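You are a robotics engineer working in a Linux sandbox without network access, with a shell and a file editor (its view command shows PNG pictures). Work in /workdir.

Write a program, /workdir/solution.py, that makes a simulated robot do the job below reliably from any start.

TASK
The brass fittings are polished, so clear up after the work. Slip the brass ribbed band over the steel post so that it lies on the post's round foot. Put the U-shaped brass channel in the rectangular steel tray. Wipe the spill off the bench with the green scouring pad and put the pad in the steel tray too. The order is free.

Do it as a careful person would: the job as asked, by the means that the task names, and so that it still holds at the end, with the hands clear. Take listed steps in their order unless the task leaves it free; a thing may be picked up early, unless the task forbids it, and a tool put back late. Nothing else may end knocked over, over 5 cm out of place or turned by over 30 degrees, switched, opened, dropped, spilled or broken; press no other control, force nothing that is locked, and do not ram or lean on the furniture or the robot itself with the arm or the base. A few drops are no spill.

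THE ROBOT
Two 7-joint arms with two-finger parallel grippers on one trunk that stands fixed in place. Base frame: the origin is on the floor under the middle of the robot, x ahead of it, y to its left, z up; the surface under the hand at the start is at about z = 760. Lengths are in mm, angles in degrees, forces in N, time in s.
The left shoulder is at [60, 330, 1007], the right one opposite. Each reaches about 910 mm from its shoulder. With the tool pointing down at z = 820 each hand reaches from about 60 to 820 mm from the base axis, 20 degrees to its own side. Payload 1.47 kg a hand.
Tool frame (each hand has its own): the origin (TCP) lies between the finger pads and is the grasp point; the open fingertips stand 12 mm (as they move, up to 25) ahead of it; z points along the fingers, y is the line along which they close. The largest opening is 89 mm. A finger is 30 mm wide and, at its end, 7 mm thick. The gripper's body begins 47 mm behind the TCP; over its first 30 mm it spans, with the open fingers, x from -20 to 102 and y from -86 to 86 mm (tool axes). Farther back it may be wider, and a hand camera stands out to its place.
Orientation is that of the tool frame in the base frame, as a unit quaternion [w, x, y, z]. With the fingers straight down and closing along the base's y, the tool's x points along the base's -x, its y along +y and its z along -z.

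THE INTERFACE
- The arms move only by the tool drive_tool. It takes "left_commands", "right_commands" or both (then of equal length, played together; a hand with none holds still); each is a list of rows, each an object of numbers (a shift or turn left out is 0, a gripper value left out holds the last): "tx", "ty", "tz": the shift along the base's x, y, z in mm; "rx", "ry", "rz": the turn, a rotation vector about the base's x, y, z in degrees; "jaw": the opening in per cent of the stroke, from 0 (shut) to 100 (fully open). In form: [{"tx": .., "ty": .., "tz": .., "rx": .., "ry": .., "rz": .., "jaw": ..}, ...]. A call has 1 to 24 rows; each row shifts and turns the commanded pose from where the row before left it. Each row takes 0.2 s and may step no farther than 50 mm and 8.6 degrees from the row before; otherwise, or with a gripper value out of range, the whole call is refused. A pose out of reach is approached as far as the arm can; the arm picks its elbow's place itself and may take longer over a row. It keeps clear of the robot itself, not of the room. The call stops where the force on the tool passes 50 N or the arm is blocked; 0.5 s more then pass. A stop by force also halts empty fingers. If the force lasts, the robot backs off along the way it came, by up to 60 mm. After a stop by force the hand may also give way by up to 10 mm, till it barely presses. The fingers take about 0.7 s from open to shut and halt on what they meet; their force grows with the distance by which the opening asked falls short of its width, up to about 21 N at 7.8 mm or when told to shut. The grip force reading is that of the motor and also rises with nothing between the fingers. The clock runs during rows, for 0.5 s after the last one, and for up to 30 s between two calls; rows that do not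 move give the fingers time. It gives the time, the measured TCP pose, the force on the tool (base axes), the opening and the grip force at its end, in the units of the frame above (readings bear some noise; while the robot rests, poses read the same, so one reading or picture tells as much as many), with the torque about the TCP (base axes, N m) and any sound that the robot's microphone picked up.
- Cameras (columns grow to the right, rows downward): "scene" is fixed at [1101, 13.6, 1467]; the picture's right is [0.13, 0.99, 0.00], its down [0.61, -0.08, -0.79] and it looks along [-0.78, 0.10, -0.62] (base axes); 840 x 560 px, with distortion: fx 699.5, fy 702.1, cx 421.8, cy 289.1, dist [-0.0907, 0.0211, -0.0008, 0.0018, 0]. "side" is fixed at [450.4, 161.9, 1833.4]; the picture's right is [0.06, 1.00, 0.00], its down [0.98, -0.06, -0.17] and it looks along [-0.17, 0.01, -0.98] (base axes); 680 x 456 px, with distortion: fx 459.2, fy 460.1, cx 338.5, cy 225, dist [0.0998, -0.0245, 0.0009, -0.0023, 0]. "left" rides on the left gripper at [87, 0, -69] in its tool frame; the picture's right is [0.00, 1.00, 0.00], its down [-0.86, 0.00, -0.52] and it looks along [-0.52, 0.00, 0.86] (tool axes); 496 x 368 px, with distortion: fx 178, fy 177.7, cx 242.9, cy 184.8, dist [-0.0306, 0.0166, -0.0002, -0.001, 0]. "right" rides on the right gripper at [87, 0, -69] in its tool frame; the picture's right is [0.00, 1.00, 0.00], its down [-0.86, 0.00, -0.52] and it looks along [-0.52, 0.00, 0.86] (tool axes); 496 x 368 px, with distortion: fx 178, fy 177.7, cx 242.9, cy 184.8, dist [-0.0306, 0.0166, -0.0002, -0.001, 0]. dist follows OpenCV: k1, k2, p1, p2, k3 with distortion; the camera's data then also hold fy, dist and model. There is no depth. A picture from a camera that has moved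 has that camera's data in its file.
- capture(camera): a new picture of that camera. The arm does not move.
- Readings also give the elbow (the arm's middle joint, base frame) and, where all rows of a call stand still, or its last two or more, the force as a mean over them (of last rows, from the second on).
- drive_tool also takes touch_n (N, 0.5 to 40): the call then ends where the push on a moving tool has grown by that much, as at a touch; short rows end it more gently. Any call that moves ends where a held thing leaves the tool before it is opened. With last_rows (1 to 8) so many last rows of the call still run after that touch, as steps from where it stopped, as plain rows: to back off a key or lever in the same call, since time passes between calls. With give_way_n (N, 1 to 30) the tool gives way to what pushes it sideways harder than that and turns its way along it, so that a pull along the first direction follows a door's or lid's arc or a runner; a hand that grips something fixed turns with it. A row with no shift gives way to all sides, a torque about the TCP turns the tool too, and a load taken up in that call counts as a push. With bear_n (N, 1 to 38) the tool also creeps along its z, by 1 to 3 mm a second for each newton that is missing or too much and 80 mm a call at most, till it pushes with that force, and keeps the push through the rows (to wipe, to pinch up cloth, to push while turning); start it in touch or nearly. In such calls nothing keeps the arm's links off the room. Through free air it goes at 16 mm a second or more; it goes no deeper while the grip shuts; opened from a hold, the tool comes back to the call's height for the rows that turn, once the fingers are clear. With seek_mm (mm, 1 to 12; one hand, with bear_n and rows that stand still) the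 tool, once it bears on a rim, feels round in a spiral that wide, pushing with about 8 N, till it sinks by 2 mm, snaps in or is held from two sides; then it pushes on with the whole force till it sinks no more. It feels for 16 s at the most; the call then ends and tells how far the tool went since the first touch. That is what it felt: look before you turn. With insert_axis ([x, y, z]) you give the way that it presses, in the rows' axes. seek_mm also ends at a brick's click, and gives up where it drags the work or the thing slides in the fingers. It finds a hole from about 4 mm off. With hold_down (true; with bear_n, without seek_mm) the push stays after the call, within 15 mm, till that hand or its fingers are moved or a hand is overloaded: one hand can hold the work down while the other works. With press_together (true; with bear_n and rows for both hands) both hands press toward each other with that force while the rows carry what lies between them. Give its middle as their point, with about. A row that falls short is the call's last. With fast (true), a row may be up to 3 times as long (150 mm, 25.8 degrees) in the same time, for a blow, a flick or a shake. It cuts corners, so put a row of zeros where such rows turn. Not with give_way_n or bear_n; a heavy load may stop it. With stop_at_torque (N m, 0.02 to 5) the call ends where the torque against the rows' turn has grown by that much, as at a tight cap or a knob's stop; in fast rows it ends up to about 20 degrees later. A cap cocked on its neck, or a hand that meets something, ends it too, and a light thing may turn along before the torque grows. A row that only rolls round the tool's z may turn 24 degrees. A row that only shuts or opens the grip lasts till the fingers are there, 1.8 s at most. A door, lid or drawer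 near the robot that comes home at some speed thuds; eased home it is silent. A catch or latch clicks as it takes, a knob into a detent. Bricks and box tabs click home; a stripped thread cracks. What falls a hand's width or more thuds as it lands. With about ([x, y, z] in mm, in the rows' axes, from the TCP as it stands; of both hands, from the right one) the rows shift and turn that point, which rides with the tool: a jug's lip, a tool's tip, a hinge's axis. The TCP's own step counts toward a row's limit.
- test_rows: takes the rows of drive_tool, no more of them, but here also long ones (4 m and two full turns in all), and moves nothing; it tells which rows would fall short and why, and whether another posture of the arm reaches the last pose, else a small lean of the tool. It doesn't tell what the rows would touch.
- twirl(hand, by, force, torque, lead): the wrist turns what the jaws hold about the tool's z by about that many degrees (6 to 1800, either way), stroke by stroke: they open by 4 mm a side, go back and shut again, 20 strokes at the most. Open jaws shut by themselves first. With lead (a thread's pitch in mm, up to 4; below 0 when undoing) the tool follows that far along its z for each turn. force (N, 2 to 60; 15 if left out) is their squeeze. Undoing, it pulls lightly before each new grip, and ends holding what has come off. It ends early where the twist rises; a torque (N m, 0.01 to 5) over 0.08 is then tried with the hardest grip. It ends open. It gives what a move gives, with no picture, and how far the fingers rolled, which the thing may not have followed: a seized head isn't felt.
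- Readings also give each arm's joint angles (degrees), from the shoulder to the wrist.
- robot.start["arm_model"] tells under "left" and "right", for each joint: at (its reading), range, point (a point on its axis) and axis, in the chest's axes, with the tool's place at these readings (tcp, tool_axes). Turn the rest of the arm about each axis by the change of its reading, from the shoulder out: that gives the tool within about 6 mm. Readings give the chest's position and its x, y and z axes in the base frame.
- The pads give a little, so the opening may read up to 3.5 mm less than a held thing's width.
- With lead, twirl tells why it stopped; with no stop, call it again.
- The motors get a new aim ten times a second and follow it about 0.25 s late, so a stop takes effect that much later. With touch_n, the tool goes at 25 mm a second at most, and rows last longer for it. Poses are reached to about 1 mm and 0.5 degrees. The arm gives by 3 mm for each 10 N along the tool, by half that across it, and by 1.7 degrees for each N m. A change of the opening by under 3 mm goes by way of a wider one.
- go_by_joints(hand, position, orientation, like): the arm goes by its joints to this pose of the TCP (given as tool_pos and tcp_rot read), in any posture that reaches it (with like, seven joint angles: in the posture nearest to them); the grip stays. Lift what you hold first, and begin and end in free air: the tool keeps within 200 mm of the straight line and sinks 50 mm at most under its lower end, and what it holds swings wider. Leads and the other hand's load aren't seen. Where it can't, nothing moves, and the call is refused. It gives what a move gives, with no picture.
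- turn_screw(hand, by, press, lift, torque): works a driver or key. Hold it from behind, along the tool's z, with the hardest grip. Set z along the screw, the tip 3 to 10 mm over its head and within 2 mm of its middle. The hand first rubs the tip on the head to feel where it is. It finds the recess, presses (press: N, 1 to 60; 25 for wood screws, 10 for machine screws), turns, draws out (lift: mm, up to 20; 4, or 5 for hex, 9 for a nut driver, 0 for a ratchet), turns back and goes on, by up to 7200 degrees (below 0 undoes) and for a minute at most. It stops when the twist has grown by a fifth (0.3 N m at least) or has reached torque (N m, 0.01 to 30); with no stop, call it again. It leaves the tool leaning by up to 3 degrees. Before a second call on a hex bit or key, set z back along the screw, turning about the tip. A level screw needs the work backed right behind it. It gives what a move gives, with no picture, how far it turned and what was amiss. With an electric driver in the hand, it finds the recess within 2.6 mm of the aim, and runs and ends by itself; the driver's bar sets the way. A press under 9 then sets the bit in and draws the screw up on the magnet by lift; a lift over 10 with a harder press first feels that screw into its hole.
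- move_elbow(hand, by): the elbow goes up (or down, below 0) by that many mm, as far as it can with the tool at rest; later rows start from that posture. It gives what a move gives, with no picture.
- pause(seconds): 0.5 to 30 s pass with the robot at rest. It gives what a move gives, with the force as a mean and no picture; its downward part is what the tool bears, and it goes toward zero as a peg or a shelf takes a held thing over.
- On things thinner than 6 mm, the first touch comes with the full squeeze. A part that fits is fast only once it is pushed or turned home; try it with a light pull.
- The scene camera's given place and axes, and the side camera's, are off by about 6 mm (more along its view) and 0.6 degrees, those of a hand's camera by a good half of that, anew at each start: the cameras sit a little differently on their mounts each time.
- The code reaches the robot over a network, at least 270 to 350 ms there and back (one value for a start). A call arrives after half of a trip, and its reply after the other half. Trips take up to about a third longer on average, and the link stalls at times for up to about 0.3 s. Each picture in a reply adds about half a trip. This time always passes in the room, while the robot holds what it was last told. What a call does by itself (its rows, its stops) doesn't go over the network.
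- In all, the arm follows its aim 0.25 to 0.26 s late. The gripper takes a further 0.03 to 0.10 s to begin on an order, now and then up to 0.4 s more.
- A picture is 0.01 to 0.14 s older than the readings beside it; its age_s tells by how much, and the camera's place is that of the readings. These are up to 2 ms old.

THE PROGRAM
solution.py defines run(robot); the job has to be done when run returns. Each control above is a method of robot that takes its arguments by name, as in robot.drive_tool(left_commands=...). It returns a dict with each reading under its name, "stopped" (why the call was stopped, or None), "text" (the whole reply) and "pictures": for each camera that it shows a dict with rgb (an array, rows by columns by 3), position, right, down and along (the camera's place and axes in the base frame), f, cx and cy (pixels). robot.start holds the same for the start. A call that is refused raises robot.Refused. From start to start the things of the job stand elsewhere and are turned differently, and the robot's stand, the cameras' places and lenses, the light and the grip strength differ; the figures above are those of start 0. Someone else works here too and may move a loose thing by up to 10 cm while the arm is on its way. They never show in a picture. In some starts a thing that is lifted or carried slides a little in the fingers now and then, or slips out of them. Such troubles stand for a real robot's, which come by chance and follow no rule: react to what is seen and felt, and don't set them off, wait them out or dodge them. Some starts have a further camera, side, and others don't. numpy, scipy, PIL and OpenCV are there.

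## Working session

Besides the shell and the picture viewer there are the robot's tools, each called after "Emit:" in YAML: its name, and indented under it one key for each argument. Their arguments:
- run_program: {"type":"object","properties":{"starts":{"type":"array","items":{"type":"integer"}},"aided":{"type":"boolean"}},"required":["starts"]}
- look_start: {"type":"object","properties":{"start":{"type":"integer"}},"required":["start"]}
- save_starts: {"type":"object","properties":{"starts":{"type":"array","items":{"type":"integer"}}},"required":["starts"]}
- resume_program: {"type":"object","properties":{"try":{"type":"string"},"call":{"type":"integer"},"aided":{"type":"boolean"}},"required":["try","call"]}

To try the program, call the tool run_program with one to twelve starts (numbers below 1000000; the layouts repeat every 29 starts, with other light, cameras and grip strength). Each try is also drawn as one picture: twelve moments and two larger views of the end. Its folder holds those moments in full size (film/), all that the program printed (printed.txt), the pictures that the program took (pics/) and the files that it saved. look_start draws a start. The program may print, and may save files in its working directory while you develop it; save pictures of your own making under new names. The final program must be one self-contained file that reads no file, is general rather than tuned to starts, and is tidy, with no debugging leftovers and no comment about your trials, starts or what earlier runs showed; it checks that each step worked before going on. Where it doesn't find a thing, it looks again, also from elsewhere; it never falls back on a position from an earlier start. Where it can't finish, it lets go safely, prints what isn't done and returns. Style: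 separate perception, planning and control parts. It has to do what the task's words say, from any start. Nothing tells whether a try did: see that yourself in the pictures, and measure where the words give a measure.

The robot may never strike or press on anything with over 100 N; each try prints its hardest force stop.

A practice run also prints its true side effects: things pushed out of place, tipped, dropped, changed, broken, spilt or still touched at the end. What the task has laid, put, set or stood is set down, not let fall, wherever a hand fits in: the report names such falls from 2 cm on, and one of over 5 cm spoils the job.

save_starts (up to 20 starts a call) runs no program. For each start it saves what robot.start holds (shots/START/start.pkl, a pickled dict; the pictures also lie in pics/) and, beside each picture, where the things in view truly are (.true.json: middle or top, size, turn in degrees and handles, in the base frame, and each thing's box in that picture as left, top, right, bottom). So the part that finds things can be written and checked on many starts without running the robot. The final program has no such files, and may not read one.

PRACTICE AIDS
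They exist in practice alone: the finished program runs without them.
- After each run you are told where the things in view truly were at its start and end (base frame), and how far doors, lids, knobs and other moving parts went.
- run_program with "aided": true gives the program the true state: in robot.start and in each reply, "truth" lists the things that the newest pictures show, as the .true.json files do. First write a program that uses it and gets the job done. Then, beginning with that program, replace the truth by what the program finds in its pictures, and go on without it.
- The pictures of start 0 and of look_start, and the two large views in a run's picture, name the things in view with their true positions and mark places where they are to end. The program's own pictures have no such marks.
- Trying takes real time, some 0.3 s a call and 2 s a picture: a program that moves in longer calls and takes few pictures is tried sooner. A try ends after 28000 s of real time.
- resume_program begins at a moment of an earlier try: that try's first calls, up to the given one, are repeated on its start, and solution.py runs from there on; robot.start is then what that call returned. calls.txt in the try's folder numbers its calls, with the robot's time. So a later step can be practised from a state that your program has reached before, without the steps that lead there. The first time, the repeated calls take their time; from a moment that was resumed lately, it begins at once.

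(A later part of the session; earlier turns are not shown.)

```bash
cd /workdir && cat runs/008_start1/log.txt | cut -c1-220 | head -250
```

```text
      TRUTH brass ribbed band [406.0, 499.0, 775.0] 8.0
      TRUTH brass channel [416.0, 335.0, 780.0] 59.0
      TRUTH steel tray [508.0, -196.0, 780.0] -178.0
      TRUTH scouring pad [720.0, 369.0, 765.0] None
      TRUTH ring post [600.0, 40.0, 843.0] -90.0
1 t=3 go_by 0   [ 272.2  669.9 1094.7] F [ 0.8  0.2 -0.3] op 88.9 0.1 [-61 -15   3 111   1  84 121] 
2 t=4 drive 1  [100.0] [ 272.2  669.8 1094.7] F [-0.3  0.  -0.5] op 88.9 0.1 [-61 -15   3 111   1  84 121] 
3 t=6 go_by 0   [ 479.6  521.3 1060.2] F [ 0.1 -0.7 -0.3] op 88.9 0.0 [-26  -4   2 106   0  78 136] 
4 capture left
5 t=10 drive 12   [ 449.3  331.1 1009.6] F [-0.2  0.6  0.2] op 88.9 0.0 [-10 -17   9 127   3  70  87] 
6 capture left
7 t=14 drive 12   [ 449.9 -118.7 1061.4] F [0.1 0.7 1.4] op 88.9 0.0 [ 26  28  35  68 -16  88  88] 
8 capture left
9 t=18 drive 9   [ 499.7  200.  1031.2] F [0.4 0.  0.3] op 88.9 0.1 [ -7  -4  22 111   2  73   5] 
10 capture left
11 t=21 drive 6   [ 479.8  421.2 1010.1] F [ 0.5 -0.2  0.1] op 88.9 0.0 [-18  -9   6 119   1  70 -13] 
12 capture left
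13 capture scene
   calibrate [7.0s] {'left': array([-0.3, -1.2, -2.6, -0.3,  0.4, -0.2]), 'scene': array([ 1.7, -3.7, -3.6, -0.7,  0.1,  0.4])}
   find post [600.   40.7 766. ] yaw 0 up 1.00 s=0.72 ERR [  0.    0.7 -77. ] -90 [1.1s]
   find tray [ 508.2 -192.8  764. ] yaw 2 up 1.00 s=0.58 ERR [  0.2   3.2 -16. ] 0 [4.8s]
   find band [406.5 498.8 775. ] yaw 0 up 1.00 s=0.91 ERR [ 0.5 -0.2  0. ] -8 [1.3s]
   find channel [416.4 335.1 780. ] yaw 59 up 1.00 s=0.98 ERR [0.4 0.1 0. ] -0 [1.8s]
   find_pad [721.  368.1 763.5] yaw -12 up 1.00 s=0.96 ERR [ 1.  -0.9 -1.5] -12
   find pad [721.  368.1 763.5] yaw -12 up 1.00 s=0.96 ERR [ 1.  -0.9 -1.5] -12 [1.1s]
   spill (5918.75, array([467.5, 119.3, 760. ])) edge 375.0
14 t=45 drive 16   [416.9 335.3 990.9] F [0.4 0.1 0. ] op 88.9 0.0 [-26 -25  22 135   9  68  82] 
15 capture left
   find channel [416.  335.3 780. ] yaw 59 up 1.00 s=0.98 ERR [-0.   0.3  0. ] -0 [0.3s]
16 capture scene
   find post [600.1  41.3 766. ] yaw 0 up 1.00 s=0.68 ERR [  0.1   1.3 -77. ] -90 [0.1s]
   plan_channel_grasp [0.1s] Grasp(pose=Pose(([416. , 335.3, 781.5]), yaw=-121.06945834265308, tilt=0), opening=80.0, width=60.0)
17 t=48 drive 1  [89.88764044943821] [417.  335.4 991. ] F [ 0.3 -0.1  0.9] op 80.1 0.1 [-26 -25  22 135   9  68  82] 
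18 t=51 drive 6   [415.4 336.1 991.4] F [-0.4  0.5 -0.3] op 80.1 0.1 [-20 -24  16 136   7  68  52] 
19 t=52 drive 4   [416.  335.5 858.8] F [-0.3 -0.2  0.4] op 80.1 0.1 [-19 -13  19 149   6  43  54] 
20 t=54 drive 3   [415.9 336.4 843.6] F [-0.4  0.2 -0.5] op 80.1 0.1 [-20 -10  19 150   5  40  54] 
21 capture left
   refit channel [416.3 334.8 780. ] yaw 58 up 1.00 s=0.99 ERR [ 0.3 -0.2  0. ] -1
22 t=58 drive 11 {'touch_n': 4.0}  [415.6 336.5 790.3] F [-1.1 -0.2  0.9] op 80.1 0.0 [-20  -1  19 152   1  28  58] 
23 t=60 drive 6 {'touch_n': 4.0}  [416.  336.1 781.8] F [ 0.6  0.1 -1.1] op 80.1 0.0 [-20   1  19 152  -1  27  59] 
24 t=62 drive 1  [0.0] [415.9 336.1 782. ] F [-0.4  0.2 -0.5] op 60.0 27.6 [-20   1  19 153  -1  26  59] 
25 t=64 drive 5   [416.5 335.7 837.2] F [ 0.1  0.  -1.6] op 60.0 27.8 [-19  -9  19 151   5  38  55] 
   plan_tray_place [0.4s] Pose(([ 448.3, -195.3,  785.5]), yaw=-177.63855750734098, tilt=(0.0))
   plan_route [0.0s] [Pose(([ 448.3, -195.3,  836.5]), yaw=-177.63855750734098, tilt=(0.0))]
26 t=69 drive 22   [ 446.1 -166.1  836.8] F [-1.3 -0.9 -0.6] op 0.0 14.4 [ 27  44  35  83 -27  61  73] stopped in row 22 (left hand): the held thing left the tool; the commanded pose is now the measured one
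SETBACK the load has slipped from the fingers
27 t=72 drive 7   [ 439.3 -152.4 1059.3] F [ 0.3  0.2 -0.6] op 0.0 14.6 [ 31  34  36  60 -20  91  67] 
28 t=73 drive 1  [100.0] [ 439.2 -152.6 1060.3] F [ 0.2 -0.9 -0.3] op 88.9 0.1 [ 31  34  36  59 -20  92  67] 
29 t=76 go_by 0   [ 479.3  521.3 1060.1] F [0.1 0.3 1. ] op 88.9 0.0 [-17  -4  -8 106   0  78 136] 
30 capture left
      TRUTH brass channel [444.0, -161.0, 784.0] -2.0
31 t=80 drive 12   [ 450.   331.1 1010.2] F [ 0.4  0.  -0.7] op 88.9 0.1 [ -2 -17   1 127   0  70  89] 
32 capture left
33 t=84 drive 12   [ 449.5 -118.1 1060. ] F [-0.6 -0.1 -0.1] op 88.9 0.0 [ 30  27  27  68 -12  88  86] 
34 capture left
35 t=87 drive 9   [ 500.  202. 1030.] F [0.9 0.2 0. ] op 88.9 0.0 [  1  -4  15 111   1  73   6] 
36 capture left
37 t=90 drive 6   [ 480.9  421.7 1009.4] F [ 1.   0.7 -0.4] op 88.9 0.0 [-11  -9  -1 119   0  70 -12] 
38 capture left
39 capture scene
   find post [600.  41. 766.] yaw 0 up 1.00 s=0.72 ERR [ -0.   1. -77.] -90 [1.0s]
   find tray [ 508.1 -193.4  764. ] yaw 3 up 1.00 s=0.59 ERR [  0.1   2.6 -16. ] 1 [5.3s]
   find band [406.4 498.7 775. ] yaw 0 up 1.00 s=0.94 ERR [ 0.4 -0.3  0. ] -8 [1.4s]
   find channel [ 854.8 -336.9  800. ] yaw -77 up 0.00 s=0.90 ERR [ 410.8 -175.9   16. ] -75 [2.4s]
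   find_pad [720.9 368.1 763.5] yaw -12 up 1.00 s=0.96 ERR [ 0.9 -0.9 -1.5] -12
   find pad [720.9 368.1 763.5] yaw -12 up 1.00 s=0.96 ERR [ 0.9 -0.9 -1.5] -12 [1.0s]
   spill (5918.75, array([467.5, 119.3, 760. ])) edge 375.0
40 t=108 drive 13   [556.5 -84.5 992.5] F [ 0.2 -0.2  0.4] op 88.9 0.1 [ 29  39  19  60 -12  83  96] 
41 capture left
   find channel [ 869.6 -356.1  780. ] yaw 148 up 1.00 s=0.89 ERR [ 425.6 -195.1   -4. ] -30 [1.2s]
42 capture scene
   find post [600.4  40.6 766. ] yaw 0 up 1.00 s=0.71 ERR [  0.4   0.6 -77. ] -90 [0.1s]
   plan_channel_grasp [0.1s] Grasp(pose=Pose(([ 859.4, -349.7,  784.7]), yaw=-212.1848906747358, tilt=-15), opening=80.0, width=60.0)
43 t=112 drive 1  [89.88764044943821] [556.5 -84.4 991.5] F [-0.6  0.2  0.2] op 79.9 0.0 [ 29  39  19  60 -12  83  96] 
44 t=116 drive 14   [ 607.5 -135.9  991.4] F [-0.5  0.3  0.2] op 79.9 0.1 [ 24  45  32  58 -28  68  20] 
45 t=117 drive 9   [ 638.4 -161.   971.2] F [0.2 1.  0.2] op 79.9 0.0 [ 36  65  28  22 -29  81  14] 
46 t=119 drive 3   [ 638.9 -161.2  970.9] F [-0.1  0.3  0.3] op 79.9 0.0 [ 36  64  26  24 -27  80  14] 
SETBACK the hand isn't where it was sent
47 t=120 drive 12   [ 637.  -160.4  977.7] F [-1.2 -0.6 -0.3] op 79.9 0.0 [ 36  64  26  23 -26  81  14] 
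48 t=122 drive 3   [ 579.6 -110.9  979. ] F [0.2 0.9 0.4] op 79.9 0.1 [ 32  54  24  37 -19  92  14] 
49 t=123 drive 1  [100.0] [ 579.4 -111.2  978.6] F [0.  0.1 0.1] op 88.8 0.0 [ 32  54  24  37 -19  92  14] 
50 t=127 go_by 0   [ 479.7  519.8 1059.7] F [-0.4  0.6  0.6] op 88.8 0.1 [-18  -4  -6 106   0  78 136] 
51 capture left
52 t=131 drive 12   [ 450.4  330.5 1010.1] F [ 0.3 -0.1 -0.3] op 88.8 0.1 [ -8 -17   7 127   2  70  88] 
53 capture left
54 t=135 drive 12   [ 449.8 -120.  1059. ] F [0.6 0.6 0.6] op 88.8 0.0 [ 27  28  33  68 -15  88  87] 
55 capture left
56 t=138 drive 9   [ 500.2  201.3 1031.3] F [-0.6 -0.4  0.4] op 88.8 0.0 [ -5  -4  20 111   2  73   5] 
57 capture left
58 t=141 drive 6   [ 480.4  422.6 1011.1] F [-0.5  0.6 -0.2] op 88.8 0.0 [-16  -9   4 119   1  70 -13] 
59 capture left
60 capture scene
   find post [600.2  40.9 766. ] yaw 0 up 1.00 s=0.72 ERR [  0.2   0.9 -77. ] -90 [1.0s]
   find tray [ 508.  -193.7  764. ] yaw 3 up 1.00 s=0.59 ERR [  0.    2.3 -16. ] 1 [5.7s]
   find band [406.3 498.7 775. ] yaw 0 up 1.00 s=0.95 ERR [ 0.3 -0.3  0. ] -8 [1.4s]
   find channel [ 444.1 -160.1  784. ] yaw -2 up 1.00 s=0.90 ERR [0.1 0.9 0. ] -0 [2.9s]
   find_pad [721.  368.2 763.5] yaw -12 up 1.00 s=0.96 ERR [ 1.  -0.8 -1.5] -12
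   find pad [721.  368.2 763.5] yaw -12 up 1.00 s=0.96 ERR [ 1.  -0.8 -1.5] -12 [1.3s]
   spill (5912.5, array([467.5, 119.3, 760. ])) edge 375.0
61 t=160 drive 20   [406.8 498.5 990.8] F [0.4 0.5 0. ] op 88.8 0.0 [-35 -17   8 130   3  66  88] 
62 capture left
   find band [406.5 498.6 775. ] yaw 0 up 1.00 s=0.93 ERR [ 0.5 -0.4  0. ] -8 [0.9s]
63 capture scene
   find post [600.1  41.3 766. ] yaw 0 up 1.00 s=0.68 ERR [  0.1   1.3 -77. ] -90 [0.2s]
   plan_band_grasp [0.1s] Grasp(pose=Pose(([406.2, 500.1, 782.3]), yaw=-80.00000000000001, tilt=43.0), opening=89.0, width=81.0)
64 t=164 drive 1  [100.0] [406.8 498.9 991.2] F [ 0.3 -0.1 -0.5] op 88.8 0.0 [-35 -17   8 130   3  67  87] 
65 t=166 drive 8   [406.4 501.2 991.5] F [ 0.   0.5 -0.1] op 88.8 0.0 [-37   1 -10 117  33  91  45] 
66 t=168 drive 4   [407.1 500.8 859.5] F [ 0.6  0.3 -0.1] op 88.8 0.0 [-36  12  -9 125  37  75  34] 
67 t=170 drive 3   [406.4 500.7 843.5] F [ 0.7 -0.6 -1. ] op 88.8 0.0 [-36  14  -9 126  38  73  33] 
68 capture left
   refit band [406.4 499.  775. ] yaw 3 up 1.00 s=0.85 ERR [ 0.4 -0.   0. ] -5
69 t=173 drive 11 {'touch_n': 4.0}  [406.2 500.4 791.2] F [-0.2  0.  -0.2] op 88.8 0.0 [-36  21  -9 126  40  68  28] 
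70 t=175 drive 6 {'touch_n': 4.0}  [406.2 500.6 783.3] F [ 0.3 -0.7 -0.2] op 88.8 0.0 [-36  22  -8 126  41  67  27] 
71 t=177 drive 1  [0.0] [406.1 500.6 783.8] F [-1.2  0.   3. ] op 80.9 28.3 [-36  22  -8 126  41  67  27] 
72 t=179 drive 5   [405.9 500.5 838.5] F [ 0.1  0.  -0.6] op 80.9 28.1 [-36  15 -10 126  38  73  32] 
   plan_threading [0.1s] Pose(([600.2,  45.4, 787.3]), yaw=-89.99999999999997, tilt=47.0)
   plan_route [0.0s] [Pose(([600.2, 175.4, 837.3]), yaw=-89.99999999999997, tilt=47.0)]
73 t=183 drive 16   [601.3 175.9 838. ] F [-0.3  0.4 -0.5] op 80.9 27.9 [-11  30  14 108  52  55  56] 
74 t=185 drive 6   [599.5 175.1 968.7] F [-0.1 -0.7 -0.5] op 80.9 28.3 [-12  17  13 104  48  67  68] 
75 capture left
      TRUTH brass ribbed band [600.0, 173.0, 960.0] -2.0
76 capture scene
   find post [600.1  41.5 766. ] yaw 0 up 1.00 s=0.48 ERR [  0.1   1.5 -77. ] -90 [0.1s]
77 t=190 drive 11   [600.3  46.4 969.2] F [0.1 0.3 0.2] op 80.9 28.1 [ -1  20  18 102  50  55  77] 
78 t=191 drive 2   [600.   45.5 967.9] F [-0.3 -0.1 -0.7] op 80.9 27.6 [ -1  21  18 102  50  56  76] 
79 capture left
      TRUTH brass ribbed band [600.0, 43.0, 959.0] -2.0
   held [600.2  45.1 960.2] yaw -90 up 0.99 s=0.59 ERR [0.2 2.1 1.2] -88 moved [-1.7  0.  -0.5] turned [-0.1 -2.4  0. ]
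80 t=194 drive 1   [600.2  43.9 967.8] F [ 0.2  0.1 -0.7] op 80.9 28.2 [ -1  21  18 102  49  55  77] 
81 t=199 drive 24 {'touch_n': 4.0}  [600.2  43.7 850.1] F [ 0.3  0.1 -0.2] op 80.9 27.5 [  0  32  19 105  54  45  64] 
82 t=202 drive 11 {'touch_n': 4.0}  [600.2  43.3 796.1] F [-0.8  0.2  0. ] op 80.9 27.9 [  0  38  19 104  57  41  59] 
83 t=205 drive 13 {'touch_n': 4.0}  [600.3  43.3 790.1] F [-0.1  0.   0.8] op 80.9 27.8 [  0  39  19 104  57  41  58] stopped in row 6 (left hand): the force on the tool changed by as much as was asked; the commanded pos
84 t=206 drive 1  [100.0] [600.2  43.3 790. ] F [-1.  -0.7 -0.2] op 88.9 0.1 [  0  39  19 104  57  41  58] 
85 t=208 drive 4   [600.8  56.2 802. ] F [-0.2  1.  -1.1] op 88.9 0.0 [ -1  37  19 105  56  43  59] 
86 t=210 drive 6   [600.4  55.9 991. ] F [-0.1  0.2 -0.2] op 88.9 0.1 [ -1  19  17 101  48  59  78] 
87 t=212 drive 8   [600.2  55.9 991.4] F [ 0.2 -0.1 -0.5] op 88.9 0.0 [ 22  27   7  77  -3  77 119] 
88 t=214 drive 4   [599.6 175.1 991.1] F [-0.3  0.4 -0.2] op 88.9 0.0 [ 13  17   4  91  -1  72 107] 
89 capture left
      TRUTH brass ribbed band [600.0, 41.0, 781.0] -2.0
   find band [600.2  41.5 781. ] yaw 0 up 1.00 s=0.84 ERR [0.2 0.5 0. ] 2 [0.3s]
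90 t=218 drive 6   [707.  366.5 992.2] F [0.2 0.6 0.5] op 88.9 0.1 [-2 38 -3 59  2 83 89] 
91 capture left
   find_pad [721.1 369.1 763.5] yaw -13 up 1.00 s=0.99 ERR [ 1.1  0.1 -1.5] -13
   find pad [721.1 369.1 763.5] yaw -13 up 1.00 s=0.99 ERR [ 1.1  0.1 -1.5] -13 [0.0s]
92 capture scene
   find post None [0.2s]
   plan_pad_grasp [0.1s] Grasp(pose=Pose(([709.4, 371.7, 790.4]), yaw=-102.52880477905273, tilt=0.0), opening=44.0, width=10.5)
93 t=222 drive 1  [49.438202247191015] [705.8 367.1 990.8] F [ 0.   1.  -0.1] op 44.0 0.1 [-2 38 -3 59  2 83 89] 
94 t=223 drive 3   [709.1 372.8 990.5] F [-0.7 -0.1  0.1] op 44.0 0.1 [-4 39  0 58  0 83 74] 
95 t=225 drive 4   [708.4 372.  857.4] F [-0.2  0.6 -0.7] op 44.0 0.0 [-5 42  2 75 -1 63 74] 
96 t=226 drive 3   [708.9 372.5 842.5] F [0.1 0.7 0.1] op 44.0 0.2 [-5 43  1 76 -1 61 74] 
97 capture left
   find_pad [720.4 372.7 763.5] yaw -12 up 1.00 s=0.91 ERR [ 0.4  3.7 -1.5] -12
98 t=230 drive 9 {'touch_n': 4.0}  [709.2 372.7 799.6] F [ 0.6  0.3 -0.8] op 44.0 0.1 [-5 46  1 78 -1 56 74] 
99 t=233 drive 14 {'touch_n': 4.0}  [709.6 372.6 789.9] F [-0.6  0.3  1.2] op 44.0 0.2 [-4 47  1 78 -1 55 74] stopped in row 10 (left hand): the force on the tool changed by as much as was asked; the commanded pose now l
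100 t=236 drive 7 {'bear_n': 8.0} [0] [711.8 372.3 792.4] F [1.4 0.1 7.9] op 10.1 26.0 [-4 47  1 78 -1 55 74] 
101 t=239 drive 9   [709.4 372.2 867.1] F [-0.8  0.9 -0.2] op 8.9 24.5 [-4 41  0 74  0 65 74] 
102 t=240 drive 2   [708.7 372.4 875.8] F [-0.2  0.3 -0.6] op 8.9 23.7 [-4 41  1 74  0 65 74] 
   plan_inspection [0.1s] [Pose(([463.6, 104.8, 905. ]), yaw=-104.99999999999999, tilt=0.0), Pose(([437.7,   8.2, 905. ]), yaw=-104.99999999999999, tilt=0.0)]
   plan_route [0.0s] [Pose(([463.6, 104.8, 905. ]), yaw=-104.99999999999999, tilt=0.0)]
103 t=244 drive 15   [462.4 104.9 905.1] F [-0.6  0.6  0. ] op 8.9 23.7 [ 18   3  12 125  -1  53 105] 
104 capture left
      TRUTH scouring pad [464.0, 102.0, 870.0] None
   plan_route [0.0s] [Pose(([437.7,   8.2, 905. ]), yaw=-104.99999999999999, tilt=0.0)]
105 t=246 drive 4   [436.8   7.4 905.4] F [-0.8 -1.4  0.2] op 8.9 23.5 [ 24   9  17 117  -3  55 118] 
106 capture left
      TRUTH scouring pad [439.0, 4.0, 870.0] None
   wet 6950 seen 1.00
   plan_strokes [0.3s] [Pose(([430.8, 183.6, 792. ]), yaw=(-105.0), tilt=(0.0)), Pose(([416.8,  83.8, 792. ]), yaw=(-105.0), tilt=(0.0)), Pose(([456. , 182.6, 792. ]), yaw=(-105.0), tilt=(0.0)), Pose(([437.4,  65.7, 792.
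   plan_route [0.0s] [Pose(([430.8, 183.6, 875. ]), yaw=(-105.0), tilt=(0.0))]
107 t=250 drive 8   [429.8 183.5 876.8] F [0.2 0.1 0.1] op 8.9 23.9 [ 14  -6   8 140   1  46  96] 
108 t=254 drive 15 {'touch_n': 4.0}  [430.  182.8 802.1] F [ 0.1 -0.6 -0.4] op 8.9 24.2 [ 14   4   8 144  -1  33  97] 
109 t=255 drive 2   [430.7 183.8 801.1] F [-0.6  0.8 -0.6] op 8.9 23.6 [ 14   4   8 143  -1  32  98] 
110 t=257 drive 13 {'touch_n': 4.0}  [431.9 183.3 794.4] F [ 0.1 -0.3  1. ] op 9.3 23.9 [ 14   6   8 143  -1  31  98] stopped in row 8 (left hand): the force on the tool changed by as much as was asked; the commanded pos
111 t=260 drive 11 {'bear_n': 8.0}  [417.9  86.  792.9] F [0.9 2.4 9.4] op 9.3 24.6 [ 22  11  12 136  -4  33 113] 
112 t=264 drive 11 {'bear_n': 8.0}  [456.4 181.  792.7] F [-1.7 -2.3  7.2] op 9.3 24.3 [ 13   9   7 139  -2  32  97] 
113 t=267 drive 12 {'bear_n': 8.0}  [439.3  67.8 792.9] F [-0.5  2.1  7.7] op 9.3 24.9 [ 24  15  11 130  -5  35 113] 
114 t=270 drive 12 {'bear_n': 8.0}  [480.2 175.2 792.9] F [-0.6 -2.6  7.9] op 9.3 23.9 [ 14  13   6 133  -2  34  97] 
115 t=273 drive 12 {'bear_n': 8.0}  [462.3  61.2 793.1] F [0.3 2.4 7.8] op 9.3 24.3 [ 25  18   9 125  -5  36 112] 
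116 t=277 drive 12 {'bear_n': 8.0}  [504.6 169.  792.9] F [-0.9 -3.   8.7] op 9.3 24.6 [ 14  17   6 128  -2  35  96] 
117 t=280 drive 12 {'bear_n': 8.0}  [486.7  55.2 792.9] F [-0.4  3.2  9.3] op 9.3 24.5 [ 25  22   8 120  -5  38 111] 
118 t=283 drive 12 {'bear_n': 8.0}  [525.9 156.8 793.1] F [-1.1 -2.5  9.6] op 9.3 24.4 [ 15  20   5 122  -2  37  97] 
119 t=286 drive 9   [524.8 159.5 870.8] F [ 0.9 -0.7 -0.7] op 8.9 23.6 [ 15  11   5 120  -1  49  96] 
120 t=287 drive 2   [525.1 156.5 874.8] F [-0.3 -0.4 -0.4] op 8.9 23.6 [ 16  11   5 119  -1  49  97] 
   plan_inspection [0.1s] [Pose(([463.6, 104.8, 905. ]), yaw=-104.99999999999999, tilt=0.0), Pose(([437.7,   8.2, 905. ]), yaw=-104.99999999999999, tilt=0.0)]
   plan_route [0.0s] [Pose(([463.6, 104.8, 905. ]), yaw=-104.99999999999999, tilt=0.0)]
121 t=289 drive 4   [463.8 104.9 904.3] F [ 0.4  0.3 -0.7] op 8.9 24.3 [ 20   3   9 124  -1  53 104] 
122 capture left
      TRUTH scouring pad [466.0, 103.0, 869.0] None
   plan_route [0.0s] [Pose(([437.7,   8.2, 905. ]), yaw=-104.99999999999999, tilt=0.0)]
123 t=291 drive 4   [437.8   8.1 904.2] F [ 0.2 -0.1 -0.4] op 8.9 24.2 [ 27   9  14 117  -3  54 117] 
124 capture left
      TRUTH scouring pad [440.0, 6.0, 870.0] None
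   wet 1586 seen 1.00
   plan_strokes [1.0s] [Pose(([530.3, 112.3, 792. ]), yaw=-330.0, tilt=0.0), Pose(([530.3, 112.3, 792. ]), yaw=-330.0, tilt=0.0), Pose(([530.3, 112.3, 792. ]), yaw=-330.0, tilt=0.0), Pose(([530.3, 112.3, 792. ]), yaw=-33
   plan_route [0.0s] [Pose(([530.3, 112.3, 875. ]), yaw=-330.0, tilt=0.0)]
125 t=299 drive 24   [495.8  73.5 884.9] F [ 0.7  0.6 -0.5] op 8.9 23.4 [ 10  13  22 116  -6  52 -32] 
126 t=303 drive 14   [528.9 111.4 874.1] F [ 0.4 -0.8  0.1] op 8.9 24.3 [  -3   17   30  114  -11   51 -117] 
127 t=307 drive 15 {'touch_n': 4.0}  [529.4 111.3 801.5] F [-0.3  0.1 -0.1] op 8.9 24.3 [   0   25   27  117  -17   42 -113] 
128 t=308 drive 2   [529.9 112.3 800.5] F [-0.2 -0.4  0.1] op 8.9 24.4 [   0   25   26  117  -17   42 -113] 
129 t=310 drive 13 {'touch_n': 4.0}  [531.2 112.7 794.9] F [0.7 0.5 1.8] op 8.9 23.3 [   0   26   26  117  -17   41 -113] stopped in row 7 (left hand): the force on the tool changed by as much as was asked; the commanded
130 t=311 drive 1 {'bear_n': 8.0}  [530.3 112.1 794.5] F [0.4 0.9 3.1] op 8.9 24.0 [   0   26   26  117  -17   41 -113] 
131 t=312 drive 1 {'bear_n': 8.0}  [530.6 112.  794. ] F [0.  1.9 6.6] op 8.9 23.8 [   0   26   26  116  -17   41 -113] 
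132 t=314 drive 1 {'bear_n': 8.0}  [530.6 112.  794. ] F [-0.1  1.7  6.8] op 8.9 24.5 [   0   26   26  116  -17   41 -113] 
133 t=315 drive 4 {'bear_n': 8.0}  [498.4 103.2 793.5] F [3.4 1.1 7.8] op 8.9 24.1 [   0   22   28  123  -16   38 -111] 
134 t=317 drive 7 {'bear_n': 8.0}  [547.6 143.3 792.9] F [-3.5 -2.2  8.3] op 8.9 24.4 [  -4   26   26  116  -17   41 -118] 
135 t=320 drive 6 {'bear_n': 8.0}  [496.  127.5 793.2] F [3.2 2.  8.4] op 8.9 24.5 [  -3   20   28  126  -15   37 -114] 
136 t=322 drive 9   [493.1 128.1 869.9] F [ 0.3  0.7 -0.4] op 8.9 24.2 [  -6   10   32  124   -7   48 -120] 
137 t=324 drive 2   [494.8 128.5 874. ] F [ 0.7 -0.2  0.2] op 8.9 24.2 [  -6   10   32  123   -7   49 -120] 
   plan_inspection [0.1s] [Pose(([463.6, 104.8, 905. ]), yaw=-104.99999999999999, tilt=0.0), Pose(([437.7,   8.2, 905. ]), yaw=-104.99999999999999, tilt=0.0)]
   plan_route [0.0s] [Pose(([463.6, 104.8, 905. ]), yaw=-104.99999999999999, tilt=0.0)]
138 t=330 drive 24   [475.5 114.5 894.4] F [ 0.6  0.1 -0.6] op 8.6 23.7 [  5   5  22 124  -2  51  21] 
139 t=333 drive 14   [463.9 105.9 904.7] F [ 0.   0.8 -0.1] op 9.4 24.4 [ 10   3  20 125  -1  53 105] 
140 capture left
      TRUTH scouring pad [465.0, 103.0, 870.0] None
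   plan_route [0.0s] [Pose(([437.7,   8.2, 905. ]), yaw=-104.99999999999999, tilt=0.0)]
141 t=336 drive 4   [438.2  10.3 905.4] F [0.  0.6 0.3] op 9.4 24.6 [ 17  10  24 117  -5  55 119] 
142 capture left
      TRUTH scouring pad [439.0, 7.0, 871.0] None
   wet 113 seen 1.00
   plan_strokes [0.9s] [Pose(([525.3, 144. , 792. ]), yaw=(-135.0), tilt=(0.0)), Pose(([519.6, 122. , 792. ]), yaw=(-135.0), tilt=(0.0)), Pose(([540.9, 100.1, 792. ]), yaw=-135.0, tilt=0.0), Pose(([540.9, 100.1, 792. ]),
   plan_route [0.0s] [Pose(([525.3, 144. , 875. ]), yaw=(-135.0), tilt=(0.0))]
143 t=339 drive 7   [524.6 145.4 876. ] F [ 0.6 -0.3 -0.1] op 9.4 24.7 [  4  12  19 118  -5  50  70] 
144 t=343 drive 15 {'touch_n': 4.0}  [525.6 145.9 801.7] F [-0.6 -1.  -0.2] op 9.4 24.9 [  3  21  19 121 -10  39  74] 
145 t=345 drive 2   [524.7 143.6 800.9] F [-0.3  0.1 -0.1] op 9.4 24.6 [  4  21  19 121 -11  40  74] 
146 t=347 drive 13 {'touch_n': 4.0}  [524.9 142.6 794.9] F [-0.4 -0.8  3.3] op 9.4 24.2 [  4  22  19 121 -11  39  75] stopped in row 8 (left hand): the force on the tool changed by as much as was asked; the commanded pos
147 t=348 drive 3 {'bear_n': 8.0}  [520.9 123.6 793.5] F [1.1 2.8 5.7] op 9.4 25.6 [  6  23  19 120 -12  39  78] 
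148 t=350 drive 4 {'bear_n': 8.0}  [540.9 100.7 792.9] F [-1.5  1.9  9.2] op 9.4 24.9 [  8  27  18 113 -13  42  79] 
149 t=351 drive 1 {'bear_n': 8.0}  [540.8 100.9 793. ] F [-1.3  1.9  7. ] op 9.4 25.3 [  8  27  18 113 -12  42  79] 
150 t=352 drive 1 {'bear_n': 8.0}  [540.8 100.9 793. ] F [-1.3  0.9  7.5] op 9.4 25.0 [  8  27  18 113 -12  42  79] 
151 t=354 drive 1 {'bear_n': 8.0}  [540.8 100.9 793. ] F [-1.7  0.9  8.1] op 9.4 24.8 [  8  27  18 113 -12  42  79] 
152 t=356 drive 9   [541.  100.2 871.3] F [ 0.3 -0.5  0.5] op 9.4 24.6 [  7  19  20 110  -8  52  76] 
153 t=358 drive 2   [540.4 100.5 874.5] F [-0.7 -0.5 -0.9] op 9.4 25.1 [  7  19  20 110  -8  53  76] 
   plan_inspection [0.1s] [Pose(([463.6, 104.8, 905. ]), yaw=-104.99999999999999, tilt=0.0), Pose(([437.7,   8.2, 905. ]), yaw=-104.99999999999999, tilt=0.0)]
   plan_route [0.0s] [Pose(([463.6, 104.8, 905. ]), yaw=-104.99999999999999, tilt=0.0)]
154 t=360 drive 6   [463.1 105.4 904.4] F [-0.3 -0.9  0.3] op 9.4 24.7 [ 10   3  19 125  -1  53 105] 
155 capture left
      TRUTH scouring pad [464.0, 103.0, 870.0] None
   plan_route [0.0s] [Pose(([437.7,   8.2, 905. ]), yaw=-104.99999999999999, tilt=0.0)]
156 t=362 drive 4   [437.1   8.7 904.5] F [ 0.5  0.1 -1.3] op 9.4 24.4 [ 17  10  24 117  -4  54 118] 
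157 capture left
      TRUTH scouring pad [438.0, 6.0, 871.0] None
   wet 0 seen 1.00
   plan_tray_place [1.1s] Pose(([ 547.5, -181.6,  796. ]), yaw=-177.04970195651202, tilt=-10.0)
   plan_route [0.0s] [Pose(([ 547.5, -181.6,  905. ]), yaw=-177.04970195651202, tilt=-10.0)]
158 t=368 drive 13   [ 546.2 -180.6  904.7] F [-0.4  0.3  0.1] op 9.4 23.9 [ 35  51  27  58 -30  71  63] 
159 capture left
      TRUTH scouring pad [549.0, -182.0, 870.0] None
160 capture scene
   find tray [ 509.1 -195.7  764. ] yaw 2 up 1.00 s=0.59 ERR [  1.1   0.3 -16. ] 0 [3.6s]
```

```bash
cd /workdir && wc -l src/*.py && cat src/e_control.py
```

```text
   55 src/a_common.py
  215 src/b_view.py
  431 src/c_find.py
  306 src/d_plan.py
  410 src/e_control.py
 1417 total


# ======================================================================================
# Control
# ======================================================================================

PARKED = Pose(np.array([300.0, -680.0, 1150.0]), -100)
SURVEY = [Pose(np.array(place, float), yaw) for place, yaw in (
    ((480, 520, 1060), -20), ((450, 330, 1010), -90), ((450, -120, 1060), -150), ((500, 200, 1030), -190),
    ((480, 420, 1010), -180))]
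WIDER_SURVEY = [Pose(np.array(place, float), yaw) for place, yaw in (
    ((420, 640, 1040), -200), ((620, 400, 1020), -90), ((560, 0, 1020), -100), ((340, 20, 1020), -260))]
ATTEMPTS = 5
TOUCH_FORCE, PAD_FORCE = 4.0, 8.0
DRY_AREA = 30       # wet square mm that count as wiped


class Setback(Exception):
    """A step hasn't gone as planned, and the bench has to be looked over anew."""


def row(shift, rotation):
    values = np.r_[shift, Rotation.from_matrix(rotation).as_rotvec(degrees=True)]
    return dict(zip(("tx", "ty", "tz", "rx", "ry", "rz"), map(float, values)))


class Hand:
    """One arm with its gripper; pose is where it was last told to be."""

    def __init__(self, robot, side):
        self.robot, self.side = robot, side
        self.readings = dict(robot.start)
        self.pose = Pose(self.position, bearing(-self.axes[:, 0]))

    @property
    def position(self):
        return np.array(self.readings[self.side + "_tool_pos"], float)

    @property
    def axes(self):
        return Rotation.from_quat(np.roll(self.readings[self.side + "_tcp_rot"], -1)).as_matrix()

    @property
    def opening(self):
        return self.readings[self.side + "_opening"]

    @property
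    def joints(self):
        return self.readings[self.side + "_joint angles"]

    def holds(self, width):
        return abs(self.opening - width) < 7 and self.readings[self.side + "_grasp_force"] > 6

    def drive(self, rows, **options):
        """Plays the rows and tells why they were stopped, if they were."""
        for first in range(0, len(rows), 24):
            self.readings = self.robot.drive_tool(**{self.side + "_commands": rows[first:first + 24]}, **options)
            if self.readings["stopped"]:
                return self.readings["stopped"]
        return None

    def try_move(self, *poses, step=40.0, **options):
        path = [self.pose, *interpolate([self.pose, *poses], step)]
        stopped = self.drive([row(b.position - a.position, b.axes @ a.axes.T) for a, b in zip(path, path[1:])], **options)
        self.pose = path[-1]
        if stopped:
            nearest = min(interpolate(path, 1.0, 0.5), key=lambda pose: np.linalg.norm(pose.position - self.position)
                          + 60 * np.linalg.norm(pose.axes - self.axes))
            self.pose = replace(nearest, position=self.position)
        elif "bear_n" in options:
            self.pose = self.pose.at_height(self.position[2])
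        return stopped

    def move(self, *poses, **options):
        stopped = self.try_move(*poses, **options)
        if stopped:
            raise Setback(f"the hand was stopped: {stopped}")

    def feel_down(self, z, beyond=0.0):
        """Sinks to the height z and a little beyond, or to the first touch, and tells how far above z it has ended."""
        near = self.pose.at_height(z + 9)
        if self.pose.position[2] <= near.position[2] or not self.try_move(near, step=5.0, touch_n=TOUCH_FORCE):
            self.settle()
            self.try_move(self.pose.at_height(z - beyond), step=1.5, touch_n=TOUCH_FORCE)
        return self.position[2] - z

    def arrive(self, pose):
        """Moves to the pose, slowly at the end, and takes out any offset that earlier stops have left."""
        distance = np.linalg.norm(pose.position - self.pose.position)
        if distance > 30:
            self.move(pose.towards(self.pose, 15 / distance))
        self.move(pose, step=6.0)
        self.settle()

    def settle(self):
        for _ in range(3):
            shift, rotation = self.pose.position - self.position, self.pose.axes @ self.axes.T
            angle = np.degrees(Rotation.from_matrix(rotation).magnitude())
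            if np.linalg.norm(shift) > 25 or angle > 8:
                raise Setback("the hand isn't where it was sent")
            if np.linalg.norm(shift) < 1.3 and angle < 0.7:
                return
            self.drive([row(shift, rotation), {}])

    def swing_to(self, pose, like):
        quaternion = np.roll(Rotation.from_matrix(pose.axes).as_quat(), 1)
        self.readings = self.robot.go_by_joints(hand=self.side, position=pose.position.tolist(),
                                                orientation=quaternion.tolist(), like=[float(v) for v in like])
        self.pose = pose if not self.readings["stopped"] else replace(pose, position=self.position)

    def grip(self, opening):
        self.drive([{"jaw": float(min(100 * opening / FULL_OPENING, 100))}])

    def pinch(self):
        """Shuts the fingers while they bear down, which gathers a soft thing into a fold."""
        self.drive([{}] * 3 + [{"jaw": 0}] + [{}] * 3, bear_n=PAD_FORCE)
        self.pose = self.pose.at_height(self.position[2])

    def rise(self, z=TRAVEL_Z):
        """Goes straight up, as far as the reach allows that, and then stands the tool upright."""
        if self.pose.position[2] < z - 1:
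            self.move(self.pose.at_height(max(self.pose.position[2], CARRY_Z + 45)), within_reach(self.pose.at_height(z)))
        if self.pose.tilt:
            self.move(within_reach(replace(self.pose, tilt=0.0)))


class Job:
    """The steps of the job, each of which checks its own outcome and raises Setback where that is amiss."""

    def __init__(self, robot):
        self.robot = robot
        self.hand = Hand(robot, "left")
        self.corrections = {}
        self.scene = None
        self.grasp = None           # by which the thing in the hand was taken
        self.spill_area = None
        self.wiped = False

    # ---- looking ----

    def look(self, camera="left"):
        picture = self.robot.capture(camera=camera)["pictures"][camera]
        hand = (self.hand.position, self.hand.axes, self.hand.opening) if camera == "left" else None
        return View(camera, picture, self.corrections.get(camera, np.zeros(6)), hand)

    def look_from(self, poses):
        views = []
        for pose in poses:
            self.hand.move(pose)
            views.append(self.look())
        return views

    def survey(self):
        """Looks the whole bench over, and from further places too if something doesn't show."""
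        first = SURVEY[0]
        outward = bearing(first.position - SHOULDER)
        self.hand.rise(first.position[2])
        self.hand.grip(FULL_OPENING)
        self.hand.swing_to(first, like=(-outward, 0, 0, 105, 0, 78, 180 + first.yaw - outward))
        views = [self.look(), *self.look_from(SURVEY[1:]), self.look("scene")]
        if not self.corrections:
            self.corrections = calibrate(views)
            views = [view.corrected(self.corrections[view.name]) for view in views]
        self.scene = Scene(views)
        if None in self.scene.things.values() or (self.scene.spill is None and self.spill_area is None):
            self.scene = Scene(views + self.look_from(WIDER_SURVEY))
        if self.scene.spill is not None:
            self.wiped = False
            known = [] if self.spill_area is None else [self.spill_area]
            self.spill_area = np.concatenate(known + [self.scene.spill])

    def recheck(self, name, views):
        """Whether the views show the post or the tray somewhere else than it was; the scene then follows them."""
        before = self.scene.things[name]
        after = self.scene.find(name, views, before.position)
        if after is not None and (flat_distance(before.position, after.position) > 8
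                                  or abs((after.yaw - before.yaw + 90) % 180 - 90) > 5):
            return True
        self.scene.things[name] = before
        return False

    def look_at(self, name):
        """Finds a thing anew from right above it."""
        place = self.scene.things[name].position
        self.hand.rise()
        self.hand.move(within_reach(pose_at(np.r_[place[:2], TRAVEL_Z], bearing(place - SHOULDER) - 90)))
        views = [self.look()]
        if self.scene.find(name, views, place) is None:
            raise Setback(f"the {name} is no longer where it was")
        self.recheck("post", views + [self.look("scene")])

    # ---- taking and carrying ----

    def reach_for(self, name, plan):
        """Brings the open hand over a thing and gives the grasp, once a last look has shown it still lying there."""
        for _ in range(3):
            self.look_at(name)
            thing, grasp = self.scene.things[name], plan(self.scene)
            if grasp is None:
                raise Setback(f"the hand has no room at the {name}")
            hover = grasp.pose.at_height(max(CARRY_Z + 28, grasp.pose.position[2] + 50))
            self.hand.grip(grasp.opening)
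            self.hand.move(within_reach(hover.at_height(TRAVEL_Z)))
            self.hand.arrive(hover)
            view = past_post([self.look()], self.scene.post)[0]
            seen = find_pad([view], thing.position) if name == "pad" else refit_brass(name, view, thing)
            turned = 0 if name == "band" else (seen.yaw - thing.yaw + 90) % 180 - 90
            if seen.score > 0.6 and flat_distance(seen.position, thing.position) < 7 and abs(turned) < 7:
                return grasp
        raise Setback(f"the {name} doesn't stay in place")

    def take(self, name, plan):
        """Takes a brass thing, lifts it to the carrying height and gives its place in the tool's frame."""
        grasp = self.reach_for(name, plan)
        if self.hand.feel_down(grasp.pose.position[2]) > 4:
            raise Setback(f"the fingers met something above the {name}")
        self.hand.grip(0)
        if not self.hand.holds(grasp.width):
            self.hand.grip(grasp.opening)
            raise Setback(f"the fingers didn't close on the {name} as they should")
        self.grasp, thing = grasp, self.scene.things[name]
        held = self.hand.pose.holding(thing)
        self.carry(self.hand.pose.raised(CARRY_Z - thing.carry(SHAPES[name])[..., 2].min()), step=12.0)
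        return held

    def carry(self, *poses, step=25.0):
        stopped = self.hand.try_move(*poses, step=step)
        self.check_hold()
        if stopped:
            raise Setback(f"the hand was stopped: {stopped}")

    def check_hold(self):
        if not self.hand.holds(self.grasp.width):
            raise Setback("the load has slipped from the fingers")

    def carry_to(self, name, goal, load):
        points = np.concatenate([hand_points(self.hand.opening), load])
        self.carry(*plan_route(self.hand.pose, goal, points, Obstacles(self.scene, name, "clutter")))

    def set_down(self, z, leeway):
        """Lowers the load till it bears on something, which has to be near the height z, and lets go."""
        if self.hand.feel_down(z, leeway) > leeway:
            self.check_hold()
            raise Setback("the load met something on the way down")
        self.check_hold()
        self.let_go()

    def let_go(self):
        self.hand.grip(self.grasp.opening)
        self.grasp = None
        self.hand.move(self.hand.pose.raised(30), step=8.0)

    def put_in_tray(self, name, carried, laid, depth, tilts):
        """Carries the load to the tray and sets it down; it then reaches the given depth under the TCP."""
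        other = "pad" if name == "channel" else "channel"
        points = np.concatenate([hand_points(self.grasp.opening), laid])
        height, z = self.hand.pose.position[2], self.scene.tray.position[2] + depth
        for _ in range(3):
            place = plan_tray_place(self.scene, name, points, z, tilts, last=self.scene.in_tray(other))
            self.carry_to(name, place.at_height(height), carried)
            if not self.recheck("tray", [self.look(), self.look("scene")]):
                break
        self.set_down(z, 12)
        self.hand.rise()
        self.hand.move(replace(self.hand.pose, position=np.r_[self.hand.pose.position[:2], TRAVEL_Z]))
        if self.scene.find(name, [self.look()], place.position) is None or not self.scene.in_tray(name):
            raise Setback(f"the {name} doesn't show in the tray")

    def recover(self):
        """Puts a load that is still held back where it was taken, and frees the hand."""
        if self.grasp is not None and self.hand.holds(self.grasp.width):
            origin = self.grasp.pose
            height = TRAVEL_Z + 15 if self.hand.pose.position[2] > CARRY_Z + 70 else CARRY_Z + PAD_HANG
            self.carry(within_reach(self.hand.pose.at_height(height)), step=12.0)
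            self.carry_to(None, origin.at_height(height), pad_points(PAD_HANG - 15))
            self.hand.feel_down(origin.position[2], 12)
            self.let_go()
        self.grasp = None

    # ---- the steps ----

    def stow_channel(self):
        held = self.take("channel", plan_channel_grasp)
        load = load_points("channel", held)
        depth = self.hand.pose.position[2] - self.hand.pose.carry(load)[:, 2].min()
        self.put_in_tray("channel", load, load, depth, [self.hand.pose.tilt])

    def thread_band(self):
        held = self.take("band", lambda scene: plan_band_grasp(scene, BAND_PICK_TILT))
        level = self.hand.pose.holding(Thing(np.zeros(3), turn("z", self.hand.pose.yaw), 0.0))
        held = replace(held, axes=level.axes)
        height, over_post = self.hand.pose.position[2], BENCH_Z + POST_HEIGHT + 42
        for _ in range(3):
            seat = plan_threading(self.scene)
            before_post = seat.shifted(-130 * heading(seat.yaw))
            self.carry_to("band", before_post.at_height(height), load_points("band", held))
            self.carry(before_post.at_height(over_post))
            height = over_post
            if not self.recheck("post", [self.look(), self.look("scene")]):
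                break
        for _ in range(3):
            self.carry(seat.at_height(over_post), step=12.0)
            self.hand.settle()
            band = refit_held_band(self.look(), self.hand.pose.placing(held))
            ahead = (band.position - self.hand.pose.position) @ heading(seat.yaw)
            if band.score < 0.25 or band.axes[2, 2] < np.cos(np.radians(14)) or not -5 < ahead < 14:
                raise Setback("the band has slid too far in the fingers")
            self.carry(self.hand.pose.shifted((POST_AHEAD - max(ahead + 3, 2)) * heading(seat.yaw)), step=5.0)
            above_foot = self.hand.feel_down(seat.position[2], 10)
            self.check_hold()
            if above_foot < 14:
                break
            self.carry(self.hand.pose.at_height(over_post), step=6.0)
        else:
            raise Setback("the band doesn't go down the post")
        self.hand.grip(FULL_OPENING)
        self.grasp = None
        self.hand.move(self.hand.pose.shifted(np.array([0, 0, 12]) - 12 * heading(seat.yaw)), step=5.0)
        self.hand.rise()
        self.hand.move(replace(before_post.at_height(TRAVEL_Z), tilt=0.0))
        if self.scene.find("band", [self.look()], self.scene.post.position) is None or not self.scene.band_on_post():
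            raise Setback("the band doesn't show on the post's foot")

    def take_pad(self):
        grasp = self.reach_for("pad", plan_pad_grasp)
        if not -10 < self.hand.feel_down(grasp.pose.position[2], 12) < 12:
            raise Setback("the fingers didn't come to rest on the pad")
        self.hand.pinch()
        self.grasp = grasp
        self.carry(self.hand.pose.at_height(CARRY_Z + PAD_HANG), step=10.0)
        self.hand.settle()

    def wet_spots(self):
        """Looks at the place of the spill from close by, past the hanging pad."""
        middle = np.r_[self.spill_area.mean(axis=0)[:2], CARRY_Z + PAD_HANG + 30]
        load, views = pad_points(PAD_HANG), []
        for pose in plan_inspection(self.scene, middle, np.r_[hand_points(self.hand.opening), load]):
            self.carry_to("pad", pose, load)
            views.append(self.look().without(self.hand.pose.carry(load * (1, 0.6, 1))))
        wet, seen = self.scene.wet_spots(views, self.spill_area)
        if seen < 0.8:
            raise Setback("the place of the spill can't be seen")
        return wet

    def wipe(self):
        z = BENCH_Z + fingertip_reach(self.hand.opening) + PAD_THICKNESS
        points = np.concatenate([hand_points(self.hand.opening), pad_points(30)])
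        wet = self.wet_spots()
        for _ in range(4):
            if len(wet) < DRY_AREA:
                break
            strokes = plan_strokes(self.scene, wet, points, z)
            self.carry_to("pad", strokes[0].at_height(CARRY_Z + PAD_HANG), pad_points(PAD_HANG))
            if self.hand.feel_down(z, 10) > 12:
                raise Setback("the pad met something above the spill")
            for end in strokes[1:]:
                self.check_hold()
                self.hand.move(end.at_height(self.hand.pose.position[2]), step=10.0, bear_n=PAD_FORCE)
            self.carry(self.hand.pose.at_height(CARRY_Z + PAD_HANG), step=10.0)
            self.hand.settle()
            wet = self.wet_spots()
        self.wiped = len(wet) < DRY_AREA

    def wipe_and_stow_pad(self):
        self.take_pad()
        if not self.wiped and self.spill_area is not None:
            self.wipe()
        depth = fingertip_reach(self.hand.opening) + PAD_THICKNESS
        self.put_in_tray("pad", pad_points(PAD_HANG), pad_points(depth), depth, [0.0, -10.0, -20.0])

    # ---- the whole ----

    def undone(self):
        """What the last survey has shown to be left to do, by the thing that it takes."""
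        scene = self.scene
        if scene is None or scene.post is None or scene.tray is None:
            return {"post": "the post and the tray haven't both been found, so the job isn't known to be done"}
        parts = (("channel", scene.in_tray("channel"), "the channel isn't in the tray"),
                 ("band", scene.band_on_post(), "the band isn't on the post"),
                 ("pad", scene.in_tray("pad"), "the pad isn't in the tray"),
                 ("spill", self.wiped, "the spill isn't known to be wiped up"))
        return {name: text for name, done, text in parts if not done}

    def work(self):
        steps = {"channel": self.stow_channel, "band": self.thread_band, "pad": self.wipe_and_stow_pad}
        attempts = dict.fromkeys(steps, 0)
        for _ in range(3 * ATTEMPTS):
            try:
                self.recover()
                self.survey()
                needed = set(self.undone())
                if "spill" in needed and self.spill_area is not None:
                    needed.add("pad")
                possible = [name for name in steps
                            if name in needed and self.scene.things[name] is not None and attempts[name] < ATTEMPTS]
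                if not possible:
                    return
                for name in possible:
                    attempts[name] += 1
                    steps[name]()
            except (Setback, self.robot.Refused) as setback:
                print(f"Setback: {setback}")


def run(robot):
    right = Hand(robot, "right")
    right.swing_to(PARKED, like=right.joints)
    job = Job(robot)
    job.work()
    print("\n".join(f"Not done: {text}." for text in job.undone().values()) or "The job is done.")
```

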